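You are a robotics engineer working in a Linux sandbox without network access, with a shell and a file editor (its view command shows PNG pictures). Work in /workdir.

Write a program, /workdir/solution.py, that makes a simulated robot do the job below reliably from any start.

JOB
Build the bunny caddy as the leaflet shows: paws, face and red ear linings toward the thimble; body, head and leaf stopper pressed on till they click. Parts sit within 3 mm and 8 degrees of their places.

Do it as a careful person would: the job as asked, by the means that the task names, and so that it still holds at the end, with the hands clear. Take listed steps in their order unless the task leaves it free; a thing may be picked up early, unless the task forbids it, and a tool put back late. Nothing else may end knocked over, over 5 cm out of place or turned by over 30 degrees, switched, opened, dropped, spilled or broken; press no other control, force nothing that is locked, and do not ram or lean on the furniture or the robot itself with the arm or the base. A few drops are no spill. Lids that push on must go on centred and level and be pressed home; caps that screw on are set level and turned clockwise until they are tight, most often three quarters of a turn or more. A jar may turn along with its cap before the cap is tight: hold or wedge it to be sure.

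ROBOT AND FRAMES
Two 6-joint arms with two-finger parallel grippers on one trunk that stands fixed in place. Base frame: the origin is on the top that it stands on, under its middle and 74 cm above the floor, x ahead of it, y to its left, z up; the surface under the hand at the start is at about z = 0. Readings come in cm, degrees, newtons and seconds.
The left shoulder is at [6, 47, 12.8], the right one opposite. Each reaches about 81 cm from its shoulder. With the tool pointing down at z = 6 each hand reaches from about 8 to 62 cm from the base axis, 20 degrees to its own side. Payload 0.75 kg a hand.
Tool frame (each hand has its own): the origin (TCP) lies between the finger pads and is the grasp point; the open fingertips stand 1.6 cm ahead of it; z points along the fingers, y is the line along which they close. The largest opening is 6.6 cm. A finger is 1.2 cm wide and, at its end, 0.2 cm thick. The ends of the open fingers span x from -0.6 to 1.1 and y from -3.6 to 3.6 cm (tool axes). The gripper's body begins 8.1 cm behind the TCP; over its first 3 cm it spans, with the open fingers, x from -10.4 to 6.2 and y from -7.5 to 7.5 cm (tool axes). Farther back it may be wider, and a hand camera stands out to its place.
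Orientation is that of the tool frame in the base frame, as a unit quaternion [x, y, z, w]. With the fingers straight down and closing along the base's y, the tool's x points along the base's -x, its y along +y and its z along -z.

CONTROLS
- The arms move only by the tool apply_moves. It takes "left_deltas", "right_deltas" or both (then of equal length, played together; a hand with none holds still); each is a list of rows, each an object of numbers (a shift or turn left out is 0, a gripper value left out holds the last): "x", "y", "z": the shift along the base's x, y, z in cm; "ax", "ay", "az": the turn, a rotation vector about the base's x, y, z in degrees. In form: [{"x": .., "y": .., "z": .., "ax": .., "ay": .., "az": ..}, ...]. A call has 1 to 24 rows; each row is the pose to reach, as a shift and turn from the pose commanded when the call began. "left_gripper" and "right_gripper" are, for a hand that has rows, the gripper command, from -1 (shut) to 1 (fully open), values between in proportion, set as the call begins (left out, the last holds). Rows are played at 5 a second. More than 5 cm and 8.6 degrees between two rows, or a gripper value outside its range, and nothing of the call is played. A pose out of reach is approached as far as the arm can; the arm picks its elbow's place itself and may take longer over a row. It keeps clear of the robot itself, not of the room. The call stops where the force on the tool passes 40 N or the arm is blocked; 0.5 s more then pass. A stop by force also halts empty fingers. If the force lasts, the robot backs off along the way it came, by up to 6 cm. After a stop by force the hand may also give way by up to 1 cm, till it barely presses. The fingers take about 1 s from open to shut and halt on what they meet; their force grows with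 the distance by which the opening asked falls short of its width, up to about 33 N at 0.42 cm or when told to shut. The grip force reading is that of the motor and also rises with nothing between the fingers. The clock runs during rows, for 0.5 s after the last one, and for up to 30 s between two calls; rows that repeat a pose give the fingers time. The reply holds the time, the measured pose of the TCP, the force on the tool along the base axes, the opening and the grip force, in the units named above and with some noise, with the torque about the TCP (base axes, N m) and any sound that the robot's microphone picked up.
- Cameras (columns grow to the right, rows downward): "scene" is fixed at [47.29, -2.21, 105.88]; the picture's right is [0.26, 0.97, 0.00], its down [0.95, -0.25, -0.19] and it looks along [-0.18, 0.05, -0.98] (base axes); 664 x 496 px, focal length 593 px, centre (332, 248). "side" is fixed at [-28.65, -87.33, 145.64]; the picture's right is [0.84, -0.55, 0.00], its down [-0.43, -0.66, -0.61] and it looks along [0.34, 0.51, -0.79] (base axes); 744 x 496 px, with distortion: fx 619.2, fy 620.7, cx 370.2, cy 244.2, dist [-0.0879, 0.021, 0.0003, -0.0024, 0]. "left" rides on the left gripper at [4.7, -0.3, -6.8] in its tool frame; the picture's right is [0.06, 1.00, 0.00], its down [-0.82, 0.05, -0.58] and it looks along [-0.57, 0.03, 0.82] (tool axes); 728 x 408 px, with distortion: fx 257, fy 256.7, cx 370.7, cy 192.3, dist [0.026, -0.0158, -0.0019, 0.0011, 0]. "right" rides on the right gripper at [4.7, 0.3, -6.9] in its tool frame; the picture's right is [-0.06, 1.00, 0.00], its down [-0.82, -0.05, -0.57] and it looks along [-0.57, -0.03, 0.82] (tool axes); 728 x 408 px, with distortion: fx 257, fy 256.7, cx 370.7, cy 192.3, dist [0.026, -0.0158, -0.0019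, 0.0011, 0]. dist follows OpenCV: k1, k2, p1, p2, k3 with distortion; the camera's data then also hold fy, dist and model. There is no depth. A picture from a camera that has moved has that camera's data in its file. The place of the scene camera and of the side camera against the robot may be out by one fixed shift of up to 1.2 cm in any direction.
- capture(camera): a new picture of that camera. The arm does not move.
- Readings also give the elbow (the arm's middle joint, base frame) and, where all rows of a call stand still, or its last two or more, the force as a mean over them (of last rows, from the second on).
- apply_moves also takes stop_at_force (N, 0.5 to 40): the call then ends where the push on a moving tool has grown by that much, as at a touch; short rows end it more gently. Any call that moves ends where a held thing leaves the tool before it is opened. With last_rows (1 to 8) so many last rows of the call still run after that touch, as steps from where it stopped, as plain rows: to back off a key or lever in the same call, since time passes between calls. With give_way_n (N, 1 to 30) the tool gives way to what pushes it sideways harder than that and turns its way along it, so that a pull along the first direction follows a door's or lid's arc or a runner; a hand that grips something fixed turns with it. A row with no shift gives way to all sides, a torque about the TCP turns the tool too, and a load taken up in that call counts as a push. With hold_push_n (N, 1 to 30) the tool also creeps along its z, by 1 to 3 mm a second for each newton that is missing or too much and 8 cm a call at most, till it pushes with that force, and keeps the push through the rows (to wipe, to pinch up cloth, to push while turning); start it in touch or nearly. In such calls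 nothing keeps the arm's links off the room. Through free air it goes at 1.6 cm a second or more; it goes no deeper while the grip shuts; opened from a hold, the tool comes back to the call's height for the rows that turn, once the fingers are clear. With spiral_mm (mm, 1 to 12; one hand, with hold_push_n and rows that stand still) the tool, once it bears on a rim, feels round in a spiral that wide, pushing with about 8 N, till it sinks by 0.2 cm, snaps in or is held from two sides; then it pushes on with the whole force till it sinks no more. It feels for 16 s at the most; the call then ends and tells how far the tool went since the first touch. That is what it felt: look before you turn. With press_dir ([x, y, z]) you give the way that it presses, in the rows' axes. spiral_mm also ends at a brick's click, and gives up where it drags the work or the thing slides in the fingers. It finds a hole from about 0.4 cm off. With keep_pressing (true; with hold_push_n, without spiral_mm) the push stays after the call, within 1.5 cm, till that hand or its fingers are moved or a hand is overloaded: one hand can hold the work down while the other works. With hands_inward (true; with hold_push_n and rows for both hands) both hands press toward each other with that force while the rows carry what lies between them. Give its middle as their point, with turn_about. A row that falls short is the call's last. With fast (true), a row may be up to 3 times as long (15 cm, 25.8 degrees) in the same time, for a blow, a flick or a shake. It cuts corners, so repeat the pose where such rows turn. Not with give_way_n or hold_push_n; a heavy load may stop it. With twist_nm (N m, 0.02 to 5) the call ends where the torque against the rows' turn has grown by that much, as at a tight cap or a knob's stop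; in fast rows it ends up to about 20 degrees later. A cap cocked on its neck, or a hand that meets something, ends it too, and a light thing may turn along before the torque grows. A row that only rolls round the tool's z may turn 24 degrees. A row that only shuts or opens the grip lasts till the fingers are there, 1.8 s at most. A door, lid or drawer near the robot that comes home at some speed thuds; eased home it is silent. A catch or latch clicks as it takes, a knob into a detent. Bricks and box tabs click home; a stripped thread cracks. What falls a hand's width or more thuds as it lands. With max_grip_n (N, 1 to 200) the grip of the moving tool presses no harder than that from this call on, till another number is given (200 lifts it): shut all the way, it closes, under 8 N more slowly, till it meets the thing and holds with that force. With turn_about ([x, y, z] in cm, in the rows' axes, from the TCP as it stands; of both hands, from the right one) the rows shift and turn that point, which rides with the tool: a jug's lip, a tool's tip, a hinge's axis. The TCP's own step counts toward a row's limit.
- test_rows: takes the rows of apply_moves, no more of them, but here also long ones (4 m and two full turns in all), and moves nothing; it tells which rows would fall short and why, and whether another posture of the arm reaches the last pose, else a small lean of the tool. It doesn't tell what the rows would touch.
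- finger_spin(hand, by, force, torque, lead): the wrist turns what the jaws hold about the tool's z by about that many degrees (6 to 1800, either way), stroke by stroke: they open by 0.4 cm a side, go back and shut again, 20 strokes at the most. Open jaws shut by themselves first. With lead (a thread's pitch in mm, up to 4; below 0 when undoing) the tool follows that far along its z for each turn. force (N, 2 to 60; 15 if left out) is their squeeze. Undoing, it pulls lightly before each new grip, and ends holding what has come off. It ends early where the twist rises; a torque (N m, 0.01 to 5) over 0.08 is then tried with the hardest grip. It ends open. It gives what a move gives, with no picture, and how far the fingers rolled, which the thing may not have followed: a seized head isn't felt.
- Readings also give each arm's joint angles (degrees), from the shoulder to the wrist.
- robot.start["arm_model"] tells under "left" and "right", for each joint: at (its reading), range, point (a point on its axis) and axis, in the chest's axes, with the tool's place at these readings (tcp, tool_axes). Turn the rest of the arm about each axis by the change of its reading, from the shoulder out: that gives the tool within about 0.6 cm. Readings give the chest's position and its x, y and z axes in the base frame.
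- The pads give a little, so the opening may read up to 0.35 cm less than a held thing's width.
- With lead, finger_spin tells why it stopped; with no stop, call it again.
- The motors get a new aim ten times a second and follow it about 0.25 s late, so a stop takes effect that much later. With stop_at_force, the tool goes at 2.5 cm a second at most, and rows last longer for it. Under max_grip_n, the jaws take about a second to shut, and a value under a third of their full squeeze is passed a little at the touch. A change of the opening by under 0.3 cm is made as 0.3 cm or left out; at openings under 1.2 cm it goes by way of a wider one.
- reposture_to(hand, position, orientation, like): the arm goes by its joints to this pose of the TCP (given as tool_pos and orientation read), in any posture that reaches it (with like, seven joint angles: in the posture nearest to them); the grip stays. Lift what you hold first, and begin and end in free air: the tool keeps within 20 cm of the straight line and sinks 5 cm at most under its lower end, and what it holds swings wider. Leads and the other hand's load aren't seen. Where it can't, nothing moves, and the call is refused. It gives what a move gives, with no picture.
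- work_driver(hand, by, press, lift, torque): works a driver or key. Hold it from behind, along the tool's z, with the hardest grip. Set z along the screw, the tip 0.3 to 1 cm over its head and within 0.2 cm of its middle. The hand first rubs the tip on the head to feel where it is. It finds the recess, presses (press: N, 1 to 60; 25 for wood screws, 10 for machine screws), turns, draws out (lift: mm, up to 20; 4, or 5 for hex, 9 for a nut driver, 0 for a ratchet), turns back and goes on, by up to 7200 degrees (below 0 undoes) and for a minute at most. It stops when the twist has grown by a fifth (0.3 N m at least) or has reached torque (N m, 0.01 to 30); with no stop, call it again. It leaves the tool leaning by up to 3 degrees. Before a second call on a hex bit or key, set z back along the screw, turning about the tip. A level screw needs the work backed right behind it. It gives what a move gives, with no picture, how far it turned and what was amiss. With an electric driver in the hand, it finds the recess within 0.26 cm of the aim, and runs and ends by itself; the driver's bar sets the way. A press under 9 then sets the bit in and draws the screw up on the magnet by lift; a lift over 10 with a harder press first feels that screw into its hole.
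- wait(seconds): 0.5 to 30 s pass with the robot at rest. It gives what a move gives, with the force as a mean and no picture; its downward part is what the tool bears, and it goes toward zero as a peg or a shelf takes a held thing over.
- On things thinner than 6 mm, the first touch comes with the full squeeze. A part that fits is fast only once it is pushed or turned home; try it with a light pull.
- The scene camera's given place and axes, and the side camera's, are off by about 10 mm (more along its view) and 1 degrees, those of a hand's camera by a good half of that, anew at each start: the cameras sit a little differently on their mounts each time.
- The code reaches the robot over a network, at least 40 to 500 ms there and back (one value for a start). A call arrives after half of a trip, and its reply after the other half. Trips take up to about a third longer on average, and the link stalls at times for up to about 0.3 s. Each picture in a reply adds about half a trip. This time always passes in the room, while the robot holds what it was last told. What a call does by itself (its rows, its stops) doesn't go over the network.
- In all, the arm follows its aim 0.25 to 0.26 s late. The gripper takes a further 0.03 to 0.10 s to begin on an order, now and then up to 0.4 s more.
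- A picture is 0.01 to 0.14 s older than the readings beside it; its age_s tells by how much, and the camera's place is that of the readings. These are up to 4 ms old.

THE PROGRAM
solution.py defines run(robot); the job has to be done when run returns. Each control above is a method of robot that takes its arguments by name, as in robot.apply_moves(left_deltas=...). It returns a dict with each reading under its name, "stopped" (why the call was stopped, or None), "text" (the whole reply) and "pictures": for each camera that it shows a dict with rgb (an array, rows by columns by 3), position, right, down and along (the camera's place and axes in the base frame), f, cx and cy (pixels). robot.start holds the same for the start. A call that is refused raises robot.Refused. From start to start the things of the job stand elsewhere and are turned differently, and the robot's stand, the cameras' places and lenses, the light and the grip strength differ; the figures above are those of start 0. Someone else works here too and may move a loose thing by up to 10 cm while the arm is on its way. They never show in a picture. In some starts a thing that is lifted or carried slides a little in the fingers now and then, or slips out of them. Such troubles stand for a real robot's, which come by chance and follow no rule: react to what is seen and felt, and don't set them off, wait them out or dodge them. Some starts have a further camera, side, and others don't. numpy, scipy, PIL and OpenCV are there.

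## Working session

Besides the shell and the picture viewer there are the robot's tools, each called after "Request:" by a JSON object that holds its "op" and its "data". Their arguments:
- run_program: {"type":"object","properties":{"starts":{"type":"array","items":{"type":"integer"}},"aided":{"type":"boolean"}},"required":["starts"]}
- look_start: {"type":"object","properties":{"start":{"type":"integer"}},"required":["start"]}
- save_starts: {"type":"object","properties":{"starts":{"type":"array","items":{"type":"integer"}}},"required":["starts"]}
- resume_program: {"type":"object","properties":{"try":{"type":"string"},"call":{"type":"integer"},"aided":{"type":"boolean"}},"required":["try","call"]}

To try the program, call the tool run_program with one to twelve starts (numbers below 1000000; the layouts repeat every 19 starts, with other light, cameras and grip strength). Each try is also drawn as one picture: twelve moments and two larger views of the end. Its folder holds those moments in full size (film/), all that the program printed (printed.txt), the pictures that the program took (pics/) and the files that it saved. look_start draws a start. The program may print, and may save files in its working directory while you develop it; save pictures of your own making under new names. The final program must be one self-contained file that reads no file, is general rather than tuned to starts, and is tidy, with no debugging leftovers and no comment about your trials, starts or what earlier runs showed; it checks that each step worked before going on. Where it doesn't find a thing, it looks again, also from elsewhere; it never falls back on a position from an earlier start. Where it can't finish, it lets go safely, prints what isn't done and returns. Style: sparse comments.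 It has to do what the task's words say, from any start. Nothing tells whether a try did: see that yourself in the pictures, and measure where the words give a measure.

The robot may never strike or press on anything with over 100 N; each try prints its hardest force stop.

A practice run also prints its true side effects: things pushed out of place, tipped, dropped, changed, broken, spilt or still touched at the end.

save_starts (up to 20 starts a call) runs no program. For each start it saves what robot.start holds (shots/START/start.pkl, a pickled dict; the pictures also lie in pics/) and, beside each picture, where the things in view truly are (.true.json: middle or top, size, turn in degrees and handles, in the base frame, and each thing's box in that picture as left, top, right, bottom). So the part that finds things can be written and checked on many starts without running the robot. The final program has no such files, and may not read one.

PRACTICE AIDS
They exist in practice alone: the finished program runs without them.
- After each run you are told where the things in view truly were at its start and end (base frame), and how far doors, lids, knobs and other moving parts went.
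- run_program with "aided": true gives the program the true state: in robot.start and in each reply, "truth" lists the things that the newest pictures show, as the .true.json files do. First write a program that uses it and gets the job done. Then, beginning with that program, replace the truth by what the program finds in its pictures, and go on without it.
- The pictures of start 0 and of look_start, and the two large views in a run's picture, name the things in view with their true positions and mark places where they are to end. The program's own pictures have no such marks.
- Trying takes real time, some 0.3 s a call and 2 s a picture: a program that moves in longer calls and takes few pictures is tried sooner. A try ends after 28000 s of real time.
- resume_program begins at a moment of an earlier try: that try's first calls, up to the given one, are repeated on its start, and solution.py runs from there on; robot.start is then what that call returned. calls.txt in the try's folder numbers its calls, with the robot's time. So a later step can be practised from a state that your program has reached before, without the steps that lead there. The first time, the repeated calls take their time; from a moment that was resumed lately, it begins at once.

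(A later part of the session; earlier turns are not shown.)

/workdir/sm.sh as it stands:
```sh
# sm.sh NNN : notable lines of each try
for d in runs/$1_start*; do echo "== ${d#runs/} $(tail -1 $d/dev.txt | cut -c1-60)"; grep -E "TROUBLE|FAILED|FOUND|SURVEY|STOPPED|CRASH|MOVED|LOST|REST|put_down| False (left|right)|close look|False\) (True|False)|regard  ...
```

Request:
{"op": "run_program", "data": {"starts": [38,42,47,48,49,50,51,52,53], "aided": true}}

```text
start 38: the program ran to its end; ended at 1512 s after 899 calls; force stops 0; side effects: none; picture: runs/022_start38/film.png
truly, at the start (base frame, cm): caddy base middle [29.5, -3.6, 3.7], turned -82.0 degrees; bunny collar middle [35.1, 24.5, 1.3], turned -86.0 degrees; wooden ear middle [43.4, 28.1, 4.4], turned -86.0 degrees; wooden ear middle [43.9, 21.1, 4.4], turned -86.0 degrees; pincushion middle [26.7, -42.3, 2.8], turned -33.0 degrees; wooden spool middle [50.2, -29.3, 1.6], turned -82.0 degrees; thimble middle [44.6, -16.2, 1.1], turned 95.0 degrees; carrot needle tube middle [20.8, -34.9, 1.1], turned 84.0 degrees; bunny body middle [29.3, 38.6, 2.0], turned 149.0 degrees; bunny head middle [16.9, 22.7, 2.4], turned -77.0 degrees; leaf stopper middle [48.6, -11.2, 0.8], turned 72.0 degrees; bunny parts board middle [36.7, 24.1, 1.1], turned -86.0 degrees; caddy notions parts board middle [36.0, -31.6, 1.2], turned -92.0 degrees; leaflet middle [62.3, -3.1, 13.3], turned -88.0 degrees
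truly, at the end (base frame, cm): caddy base middle [29.6, -3.3, 3.7], turned -83.0 degrees; bunny collar middle [31.3, -3.1, 9.0], turned 112.0 degrees; wooden ear middle [31.6, -5.1, 16.1], turned -86.0 degrees; wooden ear middle [31.3, -1.1, 16.2], turned -85.0 degrees; pincushion middle [27.5, 3.7, 3.6], turned -150.0 degrees; wooden spool middle [32.7, -10.3, 4.4], turned -164.0 degrees; thimble middle [25.6, -4.8, 3.4], turned -3.0 degrees; carrot needle tube middle [26.9, -10.8, 3.9], turned -157.0 degrees; bunny body middle [31.9, -3.0, 6.5], turned -84.0 degrees; bunny head middle [31.4, -3.1, 11.8], turned -86.0 degrees; leaf stopper middle [26.9, -10.8, 7.9], turned -129.0 degrees; caddy notions parts board middle [36.0, -31.6, 1.2], turned -92.0 degrees; doll quilt middle [34.1, -58.2, 1.9], its own corners [[31.7, -62.5, 0.1], [25.2, -57.1, 0.1], [47.3, -58.2, 0.1], [42.5, -69.7, 0.1]], 26% lying open; bunny parts board middle [36.4, 24.2, 1.1], turned -87.0 degrees
done 10 calls 899 pics 149

start 42: the program ran to its end; ended at 1329 s after 765 calls; force stops 0; side effects: none; picture: runs/022_start42/film.png
truly, at the start (base frame, cm): caddy base middle [30.1, 1.3, 3.7], turned -92.0 degrees; bunny collar middle [32.0, 33.4, 1.3], turned -83.0 degrees; wooden ear middle [40.1, 37.4, 4.4], turned -83.0 degrees; wooden ear middle [41.0, 30.5, 4.4], turned -83.0 degrees; pincushion middle [46.9, 8.0, 2.0], turned 115.0 degrees; wooden spool middle [43.7, -4.3, 2.1], turned 161.0 degrees; thimble middle [48.2, -18.3, 1.1], turned -160.0 degrees; carrot needle tube middle [43.9, -10.2, 3.2], turned 102.0 degrees; bunny body middle [18.4, 19.1, 2.0], turned -140.0 degrees; bunny head middle [51.8, 31.2, 2.4], turned 147.0 degrees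; leaf stopper middle [25.9, -26.7, 1.6], turned 107.0 degrees; caddy notions parts board middle [31.1, -29.6, 1.2], turned -103.0 degrees; bunny parts board middle [33.6, 33.1, 1.1], turned -83.0 degrees; leaflet middle [61.7, 4.6, 13.3], turned -88.0 degrees
truly, at the end (base frame, cm): caddy base middle [29.9, 1.4, 3.7], turned -93.0 degrees; bunny collar middle [31.7, 1.3, 9.0], turned 9.0 degrees; wooden ear middle [31.6, -0.7, 16.1], turned -94.0 degrees; wooden ear middle [31.9, 3.2, 16.1], turned -93.0 degrees; pincushion middle [29.2, 8.6, 3.6], turned 19.0 degrees; wooden spool middle [31.7, -6.1, 4.4], turned -146.0 degrees; thimble middle [25.6, 0.4, 3.4], turned 149.0 degrees; carrot needle tube middle [25.9, -5.6, 3.9], turned 111.0 degrees; bunny body middle [32.2, 1.2, 6.5], turned -96.0 degrees; bunny head middle [31.7, 1.3, 11.8], turned -94.0 degrees; leaf stopper middle [25.9, -5.6, 7.9], turned 175.0 degrees; bunny parts board middle [33.3, 33.2, 1.1], turned -83.0 degrees; caddy notions parts board middle [31.1, -29.6, 1.2], turned -103.0 degrees; doll quilt middle [34.1, -53.2, 1.9], its own corners [[31.7, -57.5, 0.1], [25.2, -52.1, 0.1], [47.2, -53.3, 0.1], [42.4, -64.7, 0.1]], 26% lying open
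done 10 calls 765 pics 130

start 47: the program ran to its end; ended at 1355 s after 683 calls; force stops 0; side effects: none; picture: runs/022_start47/film.png
truly, at the start (base frame, cm): caddy base middle [27.7, 4.7, 3.7], turned -89.0 degrees; bunny collar middle [26.2, 32.4, 1.3], turned -88.0 degrees; wooden ear middle [34.6, 35.7, 4.4], turned -88.0 degrees; wooden ear middle [34.8, 28.7, 4.4], turned -88.0 degrees; pincushion middle [29.5, -18.7, 2.8], turned 45.0 degrees; wooden spool middle [42.8, -26.4, 1.6], turned -99.0 degrees; thimble middle [13.7, 2.8, 1.1], turned 50.0 degrees; carrot needle tube middle [2.7, -14.2, 3.2], turned 38.0 degrees; bunny body middle [10.6, 32.0, 2.0], turned 167.0 degrees; bunny head middle [49.1, 33.2, 2.4], turned -86.0 degrees; leaf stopper middle [19.8, -41.8, 0.8], turned -86.0 degrees; bunny parts board middle [27.7, 32.0, 1.1], turned -88.0 degrees; caddy notions parts board middle [28.6, -24.4, 1.2], turned -90.0 degrees; leaflet middle [55.3, 4.8, 13.3], turned -84.0 degrees
truly, at the end (base frame, cm): caddy base middle [27.6, 4.9, 3.7], turned -88.0 degrees; bunny collar middle [29.3, 4.9, 9.0], turned 164.0 degrees; wooden ear middle [29.8, 2.2, 16.4], turned -91.0 degrees; wooden ear middle [34.9, 28.7, 4.4], turned -88.0 degrees; pincushion middle [29.5, -18.7, 2.8], turned 45.0 degrees; wooden spool middle [42.8, -26.4, 1.6], turned -99.0 degrees; thimble middle [13.7, 2.8, 1.1], turned 50.0 degrees; carrot needle tube middle [2.7, -14.2, 3.2], turned 38.0 degrees; bunny body middle [29.9, 5.0, 6.5], turned -89.0 degrees; bunny head middle [29.4, 4.9, 11.8], turned -89.0 degrees; leaf stopper middle [19.8, -41.8, 0.8], turned -86.0 degrees; bunny parts board middle [27.8, 32.0, 1.1], turned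 -88.0 degrees; doll quilt middle [29.1, -53.2, 1.9], its own corners [[26.7, -57.5, 0.1], [20.2, -52.1, 0.1], [42.2, -53.3, 0.1], [37.4, -64.7, 0.1]], 26% lying open; caddy notions parts board middle [28.6, -24.4, 1.2], turned -90.0 degrees
Stopped: gave up on the right ear: the right ear was not found
done 3 calls 683 pics 185

start 48: the program ran to its end; ended at 1218 s after 730 calls; force stops 0; side effects: none; picture: runs/022_start48/film.png
truly, at the start (base frame, cm): caddy base middle [25.8, -0.4, 3.7], turned -101.0 degrees; bunny collar middle [26.7, 26.3, 1.3], turned -88.0 degrees; wooden ear middle [35.1, 29.5, 4.4], turned -88.0 degrees; wooden ear middle [35.3, 22.5, 4.4], turned -88.0 degrees; pincushion middle [25.4, -19.6, 2.8], turned -4.0 degrees; wooden spool middle [34.6, -44.9, 2.5], turned -21.0 degrees; thimble middle [10.9, -29.0, 1.1], turned -25.0 degrees; carrot needle tube middle [38.0, 2.1, 3.2], turned -51.0 degrees; bunny body middle [31.9, 36.0, 2.7], turned 166.0 degrees; bunny head middle [47.2, 27.3, 2.4], turned -88.0 degrees; leaf stopper middle [41.9, -34.9, 0.8], turned 174.0 degrees; leaflet middle [55.5, -0.2, 13.3], turned -91.0 degrees; caddy notions parts board middle [28.8, -31.3, 1.2], turned -89.0 degrees; bunny parts board middle [28.2, 25.8, 1.1], turned -88.0 degrees
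truly, at the end (base frame, cm): caddy base middle [25.6, -0.5, 3.7], turned -102.0 degrees; bunny collar middle [27.4, -0.9, 9.0], turned 137.0 degrees; wooden ear middle [27.8, 1.1, 16.1], turned -102.0 degrees; wooden ear middle [26.9, -2.7, 16.2], turned -102.0 degrees; pincushion middle [26.1, 6.9, 3.6], turned 114.0 degrees; wooden spool middle [26.2, -8.1, 4.4], turned -159.0 degrees; thimble middle [21.4, -0.7, 3.4], turned 38.0 degrees; carrot needle tube middle [20.6, -6.7, 3.9], turned 20.0 degrees; bunny body middle [27.9, -0.9, 6.5], turned -103.0 degrees; bunny head middle [27.4, -0.8, 11.8], turned -103.0 degrees; leaf stopper middle [20.6, -6.7, 7.9], turned -88.0 degrees; caddy notions parts board middle [28.8, -31.3, 1.2], turned -89.0 degrees; bunny parts board middle [27.8, 25.9, 1.1], turned -88.0 degrees; doll quilt middle [29.1, -58.2, 1.9], its own corners [[26.7, -62.5, 0.1], [20.2, -57.1, 0.1], [42.2, -58.3, 0.1], [37.4, -69.7, 0.1]], 26% lying open
done 10 calls 730 pics 134

start 49: the program ran to its end; ended at 572 s after 180 calls; force stops 0; side effects: none; picture: runs/022_start49/film.png
truly, at the start (base frame, cm): caddy base middle [30.3, 4.7, 3.7], turned -107.0 degrees; bunny collar middle [29.8, 34.8, 1.3], turned -88.0 degrees; wooden ear middle [38.2, 38.0, 4.4], turned -88.0 degrees; wooden ear middle [38.4, 31.0, 4.4], turned -88.0 degrees; pincushion middle [12.4, -19.4, 2.0], turned 165.0 degrees; wooden spool middle [42.3, -33.2, 2.1], turned 168.0 degrees; thimble middle [26.3, -37.7, 1.1], turned -160.0 degrees; carrot needle tube middle [45.2, -19.9, 3.2], turned 69.0 degrees; bunny body middle [46.6, 37.3, 2.0], turned 9.0 degrees; bunny head middle [14.9, 14.2, 2.4], turned 147.0 degrees; leaf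 stopper middle [35.0, -11.0, 1.6], turned 101.0 degrees; caddy notions parts board middle [28.6, -21.5, 1.2], turned -90.0 degrees; leaflet middle [57.3, 8.1, 13.3], turned -91.0 degrees; bunny parts board middle [31.3, 34.3, 1.1], turned -88.0 degrees; doll quilt middle [29.1, -48.2, 1.9], its own corners [[26.7, -52.5, 0.1], [20.2, -47.1, 0.1], [42.3, -48.2, 0.1], [37.5, -59.7, 0.1]], 26% lying open
truly, at the end (base frame, cm): caddy base middle [30.3, 4.7, 3.7], turned -107.0 degrees; bunny collar middle [29.8, 34.8, 1.3], turned -88.0 degrees; wooden ear middle [38.2, 38.0, 4.4], turned -88.0 degrees; wooden ear middle [38.4, 31.0, 4.4], turned -88.0 degrees; pincushion middle [12.4, -19.4, 2.0], turned 165.0 degrees; wooden spool middle [42.3, -33.2, 2.1], turned 168.0 degrees; thimble middle [26.3, -37.7, 1.1], turned -160.0 degrees; carrot needle tube middle [45.2, -19.9, 3.2], turned 69.0 degrees; bunny body middle [51.2, 39.5, 2.4], turned -27.0 degrees; bunny head middle [14.9, 14.2, 2.4], turned 147.0 degrees; leaf stopper middle [35.0, -11.0, 1.6], turned 101.0 degrees; doll quilt middle [29.1, -48.2, 1.9], its own corners [[26.7, -52.5, 0.1], [20.2, -47.1, 0.1], [42.3, -48.2, 0.1], [37.5, -59.7, 0.1]], 26% lying open; bunny parts board middle [31.3, 34.3, 1.1], turned -88.0 degrees; caddy notions parts board middle [28.6, -21.5, 1.2], turned -90.0 degrees
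Stopped: gave up on the body: no grip was found for the body
done 0 calls 180 pics 60

start 50: the program ran to its end; ended at 1811 s after 1019 calls; force stops 0; side effects: none; picture: runs/022_start50/film.png
truly, at the start (base frame, cm): caddy base middle [32.6, -8.0, 3.7], turned -90.0 degrees; bunny collar middle [30.7, 18.2, 1.3], turned -98.0 degrees; wooden ear middle [39.6, 20.0, 4.4], turned -98.0 degrees; wooden ear middle [38.5, 13.0, 4.4], turned -98.0 degrees; pincushion middle [19.3, -15.0, 2.0], turned 21.0 degrees; wooden spool middle [32.1, -22.9, 2.1], turned -96.0 degrees; thimble middle [42.1, -23.1, 1.1], turned 45.0 degrees; carrot needle tube middle [41.0, -49.8, 4.0], turned 147.0 degrees; bunny body middle [19.6, 3.8, 2.1], turned -137.0 degrees; bunny head middle [37.7, 35.0, 2.4], turned -161.0 degrees; leaf stopper middle [49.2, -8.4, 0.8], turned 6.0 degrees; bunny parts board middle [32.1, 17.5, 1.1], turned -98.0 degrees; caddy notions parts board middle [34.6, -39.8, 1.2], turned -90.0 degrees; leaflet middle [61.6, -11.9, 13.3], turned -89.0 degrees
truly, at the end (base frame, cm): caddy base middle [33.1, -7.2, 3.7], turned -86.0 degrees; bunny collar middle [34.9, -7.0, 9.0], turned 170.0 degrees; wooden ear middle [35.0, -9.0, 16.2], turned -85.0 degrees; wooden ear middle [34.6, -5.0, 16.1], turned -86.0 degrees; pincushion middle [31.3, -0.1, 3.6], turned 136.0 degrees; wooden spool middle [35.9, -14.4, 4.4], turned -51.0 degrees; thimble middle [29.0, -8.7, 3.4], turned -80.0 degrees; carrot needle tube middle [30.1, -14.6, 3.9], turned 130.0 degrees; bunny body middle [35.4, -7.0, 6.5], turned -87.0 degrees; bunny head middle [34.9, -7.0, 11.8], turned -86.0 degrees; leaf stopper middle [30.1, -14.6, 7.9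], turned -95.0 degrees; caddy notions parts board middle [34.6, -39.8, 1.2], turned -90.0 degrees; bunny parts board middle [32.1, 17.6, 1.1], turned -98.0 degrees; doll quilt middle [34.1, -63.2, 1.9], its own corners [[31.7, -67.5, 0.1], [25.2, -62.1, 0.1], [47.2, -63.3, 0.1], [42.4, -74.7, 0.1]], 26% lying open
done 10 calls 1019 pics 173

start 51: the program ran to its end; ended at 1418 s after 786 calls; force stops 0; side effects: none; picture: runs/022_start51/film.png
truly, at the start (base frame, cm): caddy base middle [36.1, 8.8, 3.7], turned -98.0 degrees; bunny collar middle [31.1, 39.0, 1.3], turned -108.0 degrees; wooden ear middle [40.1, 39.2, 4.4], turned -108.0 degrees; wooden ear middle [37.9, 32.5, 4.4], turned -108.0 degrees; pincushion middle [35.2, -11.9, 2.8], turned 100.0 degrees; wooden spool middle [35.5, -38.3, 2.1], turned 172.0 degrees; thimble middle [18.7, -14.6, 1.1], turned 12.0 degrees; carrot needle tube middle [25.8, -24.3, 4.0], turned -148.0 degrees; bunny body middle [21.3, 37.2, 2.8], turned 55.0 degrees; bunny head middle [22.0, 9.9, 2.4], turned 107.0 degrees; leaf stopper middle [49.2, -25.8, 0.8], turned -100.0 degrees; caddy notions parts board middle [35.7, -18.7, 1.2], turned -89.0 degrees; bunny parts board middle [32.3, 38.0, 1.1], turned -108.0 degrees; leaflet middle [61.0, 7.9, 13.3], turned -95.0 degrees
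truly, at the end (base frame, cm): caddy base middle [36.3, 8.8, 3.7], turned -100.0 degrees; bunny collar middle [38.0, 8.5, 9.0], turned 103.0 degrees; wooden ear middle [37.8, 6.5, 16.1], turned -99.0 degrees; wooden ear middle [38.4, 10.4, 16.1], turned -98.0 degrees; pincushion middle [36.4, 16.1, 3.6], turned -7.0 degrees; wooden spool middle [37.2, 1.1, 4.4], turned 72.0 degrees; thimble middle [32.0, 8.4, 3.4], turned 51.0 degrees; carrot needle tube middle [31.5, 2.3, 3.9], turned -122.0 degrees; bunny body middle [38.5, 8.4, 6.5], turned -100.0 degrees; bunny head middle [38.0, 8.5, 11.8], turned -99.0 degrees; leaf stopper middle [31.5, 2.3, 7.9], turned 177.0 degrees; bunny parts board middle [32.4, 38.0, 1.1], turned -108.0 degrees; doll quilt middle [34.1, -48.2, 1.9], its own corners [[31.7, -52.5, 0.1], [25.2, -47.1, 0.1], [47.3, -48.2, 0.1], [42.5, -59.7, 0.1]], 26% lying open; caddy notions parts board middle [35.7, -18.7, 1.2], turned -89.0 degrees
done 10 calls 786 pics 133

start 52: the program ran to its end; ended at 1274 s after 781 calls; force stops 0; side effects: none; picture: runs/022_start52/film.png
truly, at the start (base frame, cm): caddy base middle [27.6, -3.0, 3.7], turned -90.0 degrees; bunny collar middle [27.0, 26.5, 1.3], turned -92.0 degrees; wooden ear middle [35.6, 29.1, 4.4], turned -92.0 degrees; wooden ear middle [35.3, 22.2, 4.4], turned -92.0 degrees; pincushion middle [40.1, -9.6, 2.0], turned -40.0 degrees; wooden spool middle [42.5, -26.9, 2.1], turned -133.0 degrees; thimble middle [22.1, -43.8, 1.9], turned -117.0 degrees; carrot needle tube middle [19.7, -36.7, 4.0], turned -130.0 degrees; bunny body middle [12.5, 3.4, 2.0], turned -99.0 degrees; bunny head middle [46.1, 29.8, 2.4], turned 33.0 degrees; leaf stopper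 middle [13.9, -34.7, 0.8], turned -11.0 degrees; caddy notions parts board middle [28.3, -33.1, 1.2], turned -91.0 degrees; leaflet middle [56.9, -5.5, 13.3], turned -89.0 degrees; bunny parts board middle [28.4, 25.9, 1.1], turned -92.0 degrees; doll quilt middle [29.1, -58.2, 1.9], its own corners [[26.7, -62.5, 0.1], [20.2, -57.1, 0.1], [42.3, -58.2, 0.1], [37.5, -69.7, 0.1]], 26% lying open
truly, at the end (base frame, cm): caddy base middle [27.7, -3.2, 3.7], turned -87.0 degrees; bunny collar middle [29.5, -3.1, 9.0], turned 37.0 degrees; wooden ear middle [29.5, -5.0, 16.2], turned -86.0 degrees; wooden ear middle [29.3, -1.1, 16.1], turned -86.0 degrees; pincushion middle [26.2, 4.0, 3.6], turned -114.0 degrees; wooden spool middle [30.3, -10.4, 4.4], turned 122.0 degrees; thimble middle [23.5, -4.6, 3.4], turned 12.0 degrees; carrot needle tube middle [24.4, -10.5, 3.9], turned 8.0 degrees; bunny body middle [30.0, -3.1, 6.5], turned -87.0 degrees; bunny head middle [29.5, -3.1, 11.8], turned -86.0 degrees; leaf stopper middle [24.4, -10.5, 7.9], turned 137.0 degrees; caddy notions parts board middle [28.3, -33.1, 1.2], turned -91.0 degrees; bunny parts board middle [28.4, 26.0, 1.1], turned -93.0 degrees; doll quilt middle [29.1, -58.2, 1.9], its own corners [[26.7, -62.5, 0.1], [20.2, -57.1, 0.1], [42.3, -58.2, 0.1], [37.5, -69.7, 0.1]], 26% lying open
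done 10 calls 781 pics 136

start 53: the program ran to its end; ended at 1342 s after 820 calls; force stops 0; side effects: none; picture: runs/022_start53/film.png
truly, at the start (base frame, cm): caddy base middle [33.8, 6.9, 3.7], turned -90.0 degrees; bunny collar middle [33.1, 35.9, 1.3], turned -90.0 degrees; wooden ear middle [41.6, 39.0, 4.4], turned -90.0 degrees; wooden ear middle [41.7, 32.0, 4.4], turned -90.0 degrees; pincushion middle [29.5, -19.2, 2.8], turned 140.0 degrees; wooden spool middle [18.4, -15.1, 2.9], turned 20.0 degrees; thimble middle [31.5, -10.6, 0.9], turned -180.0 degrees; carrot needle tube middle [48.0, -12.0, 3.2], turned 23.0 degrees; bunny body middle [44.0, 21.9, 2.4], turned 0.0 degrees; bunny head middle [44.5, 45.0, 3.2], turned 171.0 degrees; leaf stopper middle [29.0, -36.4, 1.6], turned -136.0 degrees; caddy notions parts board middle [29.3, -24.7, 1.2], turned -90.0 degrees; bunny parts board middle [34.7, 35.4, 1.1], turned -90.0 degrees; leaflet middle [63.0, 7.5, 13.3], turned -90.0 degrees; doll quilt middle [34.1, -48.2, 1.9], its own corners [[31.7, -52.5, 0.1], [25.2, -47.1, 0.1], [47.2, -48.3, 0.1], [42.4, -59.7, 0.1]], 26% lying open
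truly, at the end (base frame, cm): caddy base middle [33.7, 7.1, 3.7], turned -90.0 degrees; bunny collar middle [35.4, 7.1, 9.0], turned 150.0 degrees; wooden ear middle [35.5, 9.0, 16.1], turned -90.0 degrees; wooden ear middle [35.5, 5.1, 16.1], turned -90.0 degrees; pincushion middle [32.5, 14.3, 3.6], turned -146.0 degrees; wooden spool middle [35.9, -0.3, 4.4], turned 128.0 degrees; thimble middle [29.5, 5.8, 3.4], turned 111.0 degrees; carrot needle tube middle [30.1, -0.1, 3.9], turned 65.0 degrees; bunny body middle [36.0, 7.1, 6.5], turned -90.0 degrees; bunny head middle [35.5, 7.1, 11.8], turned -90.0 degrees; leaf stopper middle [30.1, -0.1, 7.9], turned -107.0 degrees; bunny parts board middle [34.5, 35.5, 1.1], turned -90.0 degrees; doll quilt middle [34.1, -48.2, 1.9], its own corners [[31.7, -52.5, 0.1], [25.2, -47.1, 0.1], [47.2, -48.3, 0.1], [42.4, -59.7, 0.1]], 26% lying open; caddy notions parts board middle [29.3, -24.7, 1.2], turned -90.0 degrees
done 10 calls 820 pics 140
```

```bash
cd /workdir && grep -v " servo" runs/022_start47/dev.txt | cut -c1-220 | sed -n '/\[head\]/,$p' | head -32; echo; grep -v " servo" runs/022_start49/dev.txt | cut -c1-200 | head -24
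```

```text
 280 p60  [head] t 647 cpu 55
 288 p62    confirm 2 0.57 [ 0.11 -0.32 -0.42 -3.73 -0.18  3.05] at [34.2 35.8  3.8] tilt 4 ([34.6, 35.7, 4.4], -88.0, 0)
 294 p62  pick right ear True left seat score -0.7 tilts 32 18 h 4.6 cost 0.16 w 0.6 gap 0.48
 297 p63    regard 1 True 0.40 n 98 d [-0.26  0.11  0.01 -1.26 -3.6  -0.44]
 308 p66    measure 3 [0.48 0.83 0.7 ] n [238 354 340] d [ 0.14 -0.07 -0.45  0.74  4.05  0.42] 
 317 p66    sink mouth 1.25 -> 0.78 rot [ 2.   1.8 -0.6] h/side/Fz 261/12/4 205/4/4 196/8/4 156/10/5 138/4/2 129/7/4 89/6/4 80/31/6 78/38/9 []
 322 p68    measure 2 [0.23 0.79 0.57] n [363 243 184] d [0. 0. 0. 0. 0. 0.] 
 339 p72    measure 4 [0.17 0.84 0.74] n [744 416 383] d [0. 0. 0. 0. 0. 0.] 
 339 p72  inspect right ear False False LOST
 353 p77    close look right ear [29.3  2.9 16.3] 2
 362 p79    close look right ear [ 38.8 -22.1   2. ] 2
 382 p86    close look right ear [14.5 39.7  1. ] 2
 389 p88    close look right ear [ 17.8 -45.    0.6] 2
 415 p97    close look right ear [ 29.4 -46.8   0.5] 2
 421 p99    close look right ear [ 18.3 -42.3   0.4] 2
 422 p99  find TROUBLE the right ear was not found
 422 p99  advance TROUBLE the right ear was not found
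 437 p104   close look right ear [29.3  2.5 16. ] 2
 446 p106   close look right ear [ 39.1 -26.4   0.5] 2
 464 p113   close look right ear [ -8.5 -18.1   1.7] 2
 471 p115   close look right ear [ 11.5 -38.4   0.9] 2
 502 p125   close look right ear [16.4 42.   0.7] 2
 502 p125 FOUND right ear [15.9 42.  -0.4] tilt 100 ([34.9, 28.7, 4.4], -88.0, 0)
 502 p125 advance TROUBLE no grip was found for the right ear
 517 p130   close look right ear [16.7 42.2  0.2] 2
 523 p132   close look right ear [39.2 32.4  1.3] 2
 536 p137   close look right ear [ 39.5 -22.9   1.4] 2
 542 p139   close look right ear [ 20.  -12.7   0.3] 2
 573 p151   close look right ear [ 42.2 -56.6   1.7] 2
 579 p153   close look right ear [ 18.3 -42.3   0.5] 2
 586 p155   close look right ear [ 25.6 -35.7  -0. ] 2
 586 p155 FOUND right ear [ 25.2 -35.6   0.3] tilt 97 ([29.8, 2.2, 16.4], -91.0, 31)

  40 p14  calibration [1.  0.3 0.8 0.8 1.4 1.9 1.4 1.3 1.2 1.5 1.3 1.6 1.9 2.8]
  76 p30    close look thimble [ 26.  -37.8   1.2] 2
  84 p32    close look left ear [44.4 34.7 -0. ] 2
  88 p33  [survey] t 265 cpu 39
  95 p35  confirm TROUBLE the body is not where it was
  95 p35  pick TROUBLE the body is not where it was
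  95 p35  advance TROUBLE the body is not where it was
 110 p40    close look body [51.5 39.3  2.5] 2
 110 p40  FOUND body [51.5 39.2  2.4] tilt 102 ([51.2, 39.5, 2.4], -27.0, 101)
 110 p40  advance TROUBLE no grip was found for the body
 127 p45    close look body [51.5 39.3  2.5] 2
 127 p45  FOUND body [51.5 39.2  2.4] tilt 101 ([51.2, 39.5, 2.4], -27.0, 101)
 127 p45  advance TROUBLE no grip was found for the body
 142 p50    close look body [51.5 39.3  2.4] 2
 142 p50  FOUND body [51.5 39.3  2.5] tilt 101 ([51.2, 39.5, 2.4], -27.0, 101)
 142 p50  advance TROUBLE no grip was found for the body
 157 p55    close look body [51.5 39.2  2.4] 2
 157 p55  FOUND body [51.5 39.2  2.4] tilt 101 ([51.2, 39.5, 2.4], -27.0, 101)
 157 p55  advance TROUBLE no grip was found for the body
 173 p60    close look body [51.5 39.3  2.5] 2
 173 p60  FOUND body [51.5 39.3  2.4] tilt 101 ([51.2, 39.5, 2.4], -27.0, 101)
 173 p60  advance TROUBLE no grip was found for the body
 175 p60  mount TROUBLE gave up on the body: no grip was found for the body
 175 p60  STOPPED gave up on the body: no grip was found for the body
```

```bash
cd /workdir && ./sm.sh 022 130 14 | grep -v "put_down\|pick body True" | awk '/== 022_start(47|49)/{skip=1;next} /^==/{skip=0} !skip'; cat runs/022_*/dev.txt | grep "servo glide" | python -c "
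import sys,re,numpy as np
R=np.array([[float(x) for x in re.findall(r'-?\d+\.\d*',l.split('glide')[1])] for l in sys.stdin]); print(len(R))
print('xy',np.percentile(np.hypot(R[:,0],R[:,1]),[50,90,99,100]),'z',np.percentile(R[:,2],[0,1,10,50,90,99,100]))
m=R[:,4]>1; print('clear',np.percentile(R[m,3],[0,0.5,2,5,20]))"
```

```text
== 022_start38  899 p149   servo glide [ 0.3 -0.1  0.3] clear 2.0 planned 2
  91 p32  confirm TROUBLE the body is not where it was
 107 p37    close look body [38.2 44.5  2.2] 2
 107 p37  FOUND body [38.1 44.5  2.4] tilt 101 ([38.8, 44.5, 2.3], 119.0, 101)
 675 p117 pick carrot True right REST score -1.5 tilts 27 28 h 4.7 cost 0.44 w 2.42 gap 2.37
 704 p120 pick carrot False left seat score -1.9 tilts 46 38 h 4.7 cost 0.44 w 2.42 gap 4.3
 722 p122   FAILED play stopped in row 8 (left hand): the held thing left the tool; the commanded pose i [-37.  38.  80. -52.  46.
 722 p122 advance TROUBLE the left arm was stopped: stopped in row 8 (left hand): the held thing left the tool; the commanded pose
 743 p127   close look carrot [44.1  0.3  1.2] 2
 743 p127 FOUND carrot [44.1  0.3  1. ] tilt 86 ([44.7, 0.3, 1.1], -2.0, 85)
== 022_start42  765 p130   servo glide [0.3 0.3 0.7] clear 2.0 planned 2.0
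 551 p100 advance TROUBLE the hand did not get to the pincushion
== 022_start48  730 p134   servo glide [ 0.2 -0.   1.2] clear 2.0 planned 2
  82 p32  pick body False left seat score -3.8 tilts 46 60 h 1.9 cost 0.32 w 5.44 gap 6.59
 164 p44  confirm TROUBLE the collar is not where it was
 180 p49    close look collar [24.8 33.4  1.3] 2
 180 p49  FOUND collar [24.8 33.3  1.2] tilt 0 ([24.7, 33.7, 1.3], -89.0, 0)
 648 p121   regard 1 False 0.19 n 74 d [0. 0. 0. 0. 0. 0.]
== 022_start50 1019 p173   servo glide [0.2 0.2 0.8] clear 2.0 planned 2.0
 130 p34    FAILED play stopped in row 6 (right hand): the held thing left the tool; the commanded pose  [  41.    1.  110.    4. 
 130 p34  glide TROUBLE the right arm was stopped: stopped in row 6 (right hand): the held thing left the tool; the commanded pose
 130 p34  insert TROUBLE the right arm was stopped: stopped in row 6 (right hand): the held thing left the tool; the commanded pos
 130 p34  advance TROUBLE the right arm was stopped: stopped in row 6 (right hand): the held thing left the tool; the commanded po
 156 p43    close look body [ 30.7 -30.5   5. ] 2
 156 p43  FOUND body [ 30.7 -30.6   5. ] tilt 0 ([31.2, -30.5, 5.0], -163.0, 0)
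 263 p58  pick collar True left REST score -2.7 tilts 0 0 h 0.5 cost 0.54 w 4.54 gap 4.48
 452 p85  servo TROUBLE the left arm cannot reach there
 452 p85  insert TROUBLE the left arm cannot reach there
 452 p85  advance TROUBLE the left arm cannot reach there
== 022_start51  786 p133   servo glide [0.3 0.3 1.3] clear 2.0 planned 2.0
== 022_start52  781 p136   servo glide [0.3 0.  0.6] clear 2.0 planned 2.0
 166 p41  confirm TROUBLE the collar is not where it was
 182 p46    close look collar [30.8 30.1  1.2] 2
 182 p46  FOUND collar [30.8 30.   1.1] tilt 0 ([31.0, 29.8, 1.3], -90.0, 0)
 667 p121 pick leaf stopper True right REST score -1.7 tilts 15 20 h 2.6 cost 0.54 w 1.62 gap 1.62
== 022_start53  820 p140   servo glide [0.2 0.2 1.4] clear 2.0 planned 2.0
  81 p30    close look left ear [41.7 39.   4.3] 2
 383 p73  pick left ear False left seat score -0.4 tilts 8 8 h 4.6 cost 0.16 w 0.6 gap 2.48
 450 p83  pick thimble True right REST score -1.1 tilts 2 2 h 1.0 cost 0.54 w 1.67 gap 1.76
1273
xy [0.28284271 0.50990195 0.72304246 0.92195445] z [-2.5 -1.4 -0.5  0.2  1.1  1.9  2.5]
clear [-0.7  0.8  1.   1.3  1.9]
```

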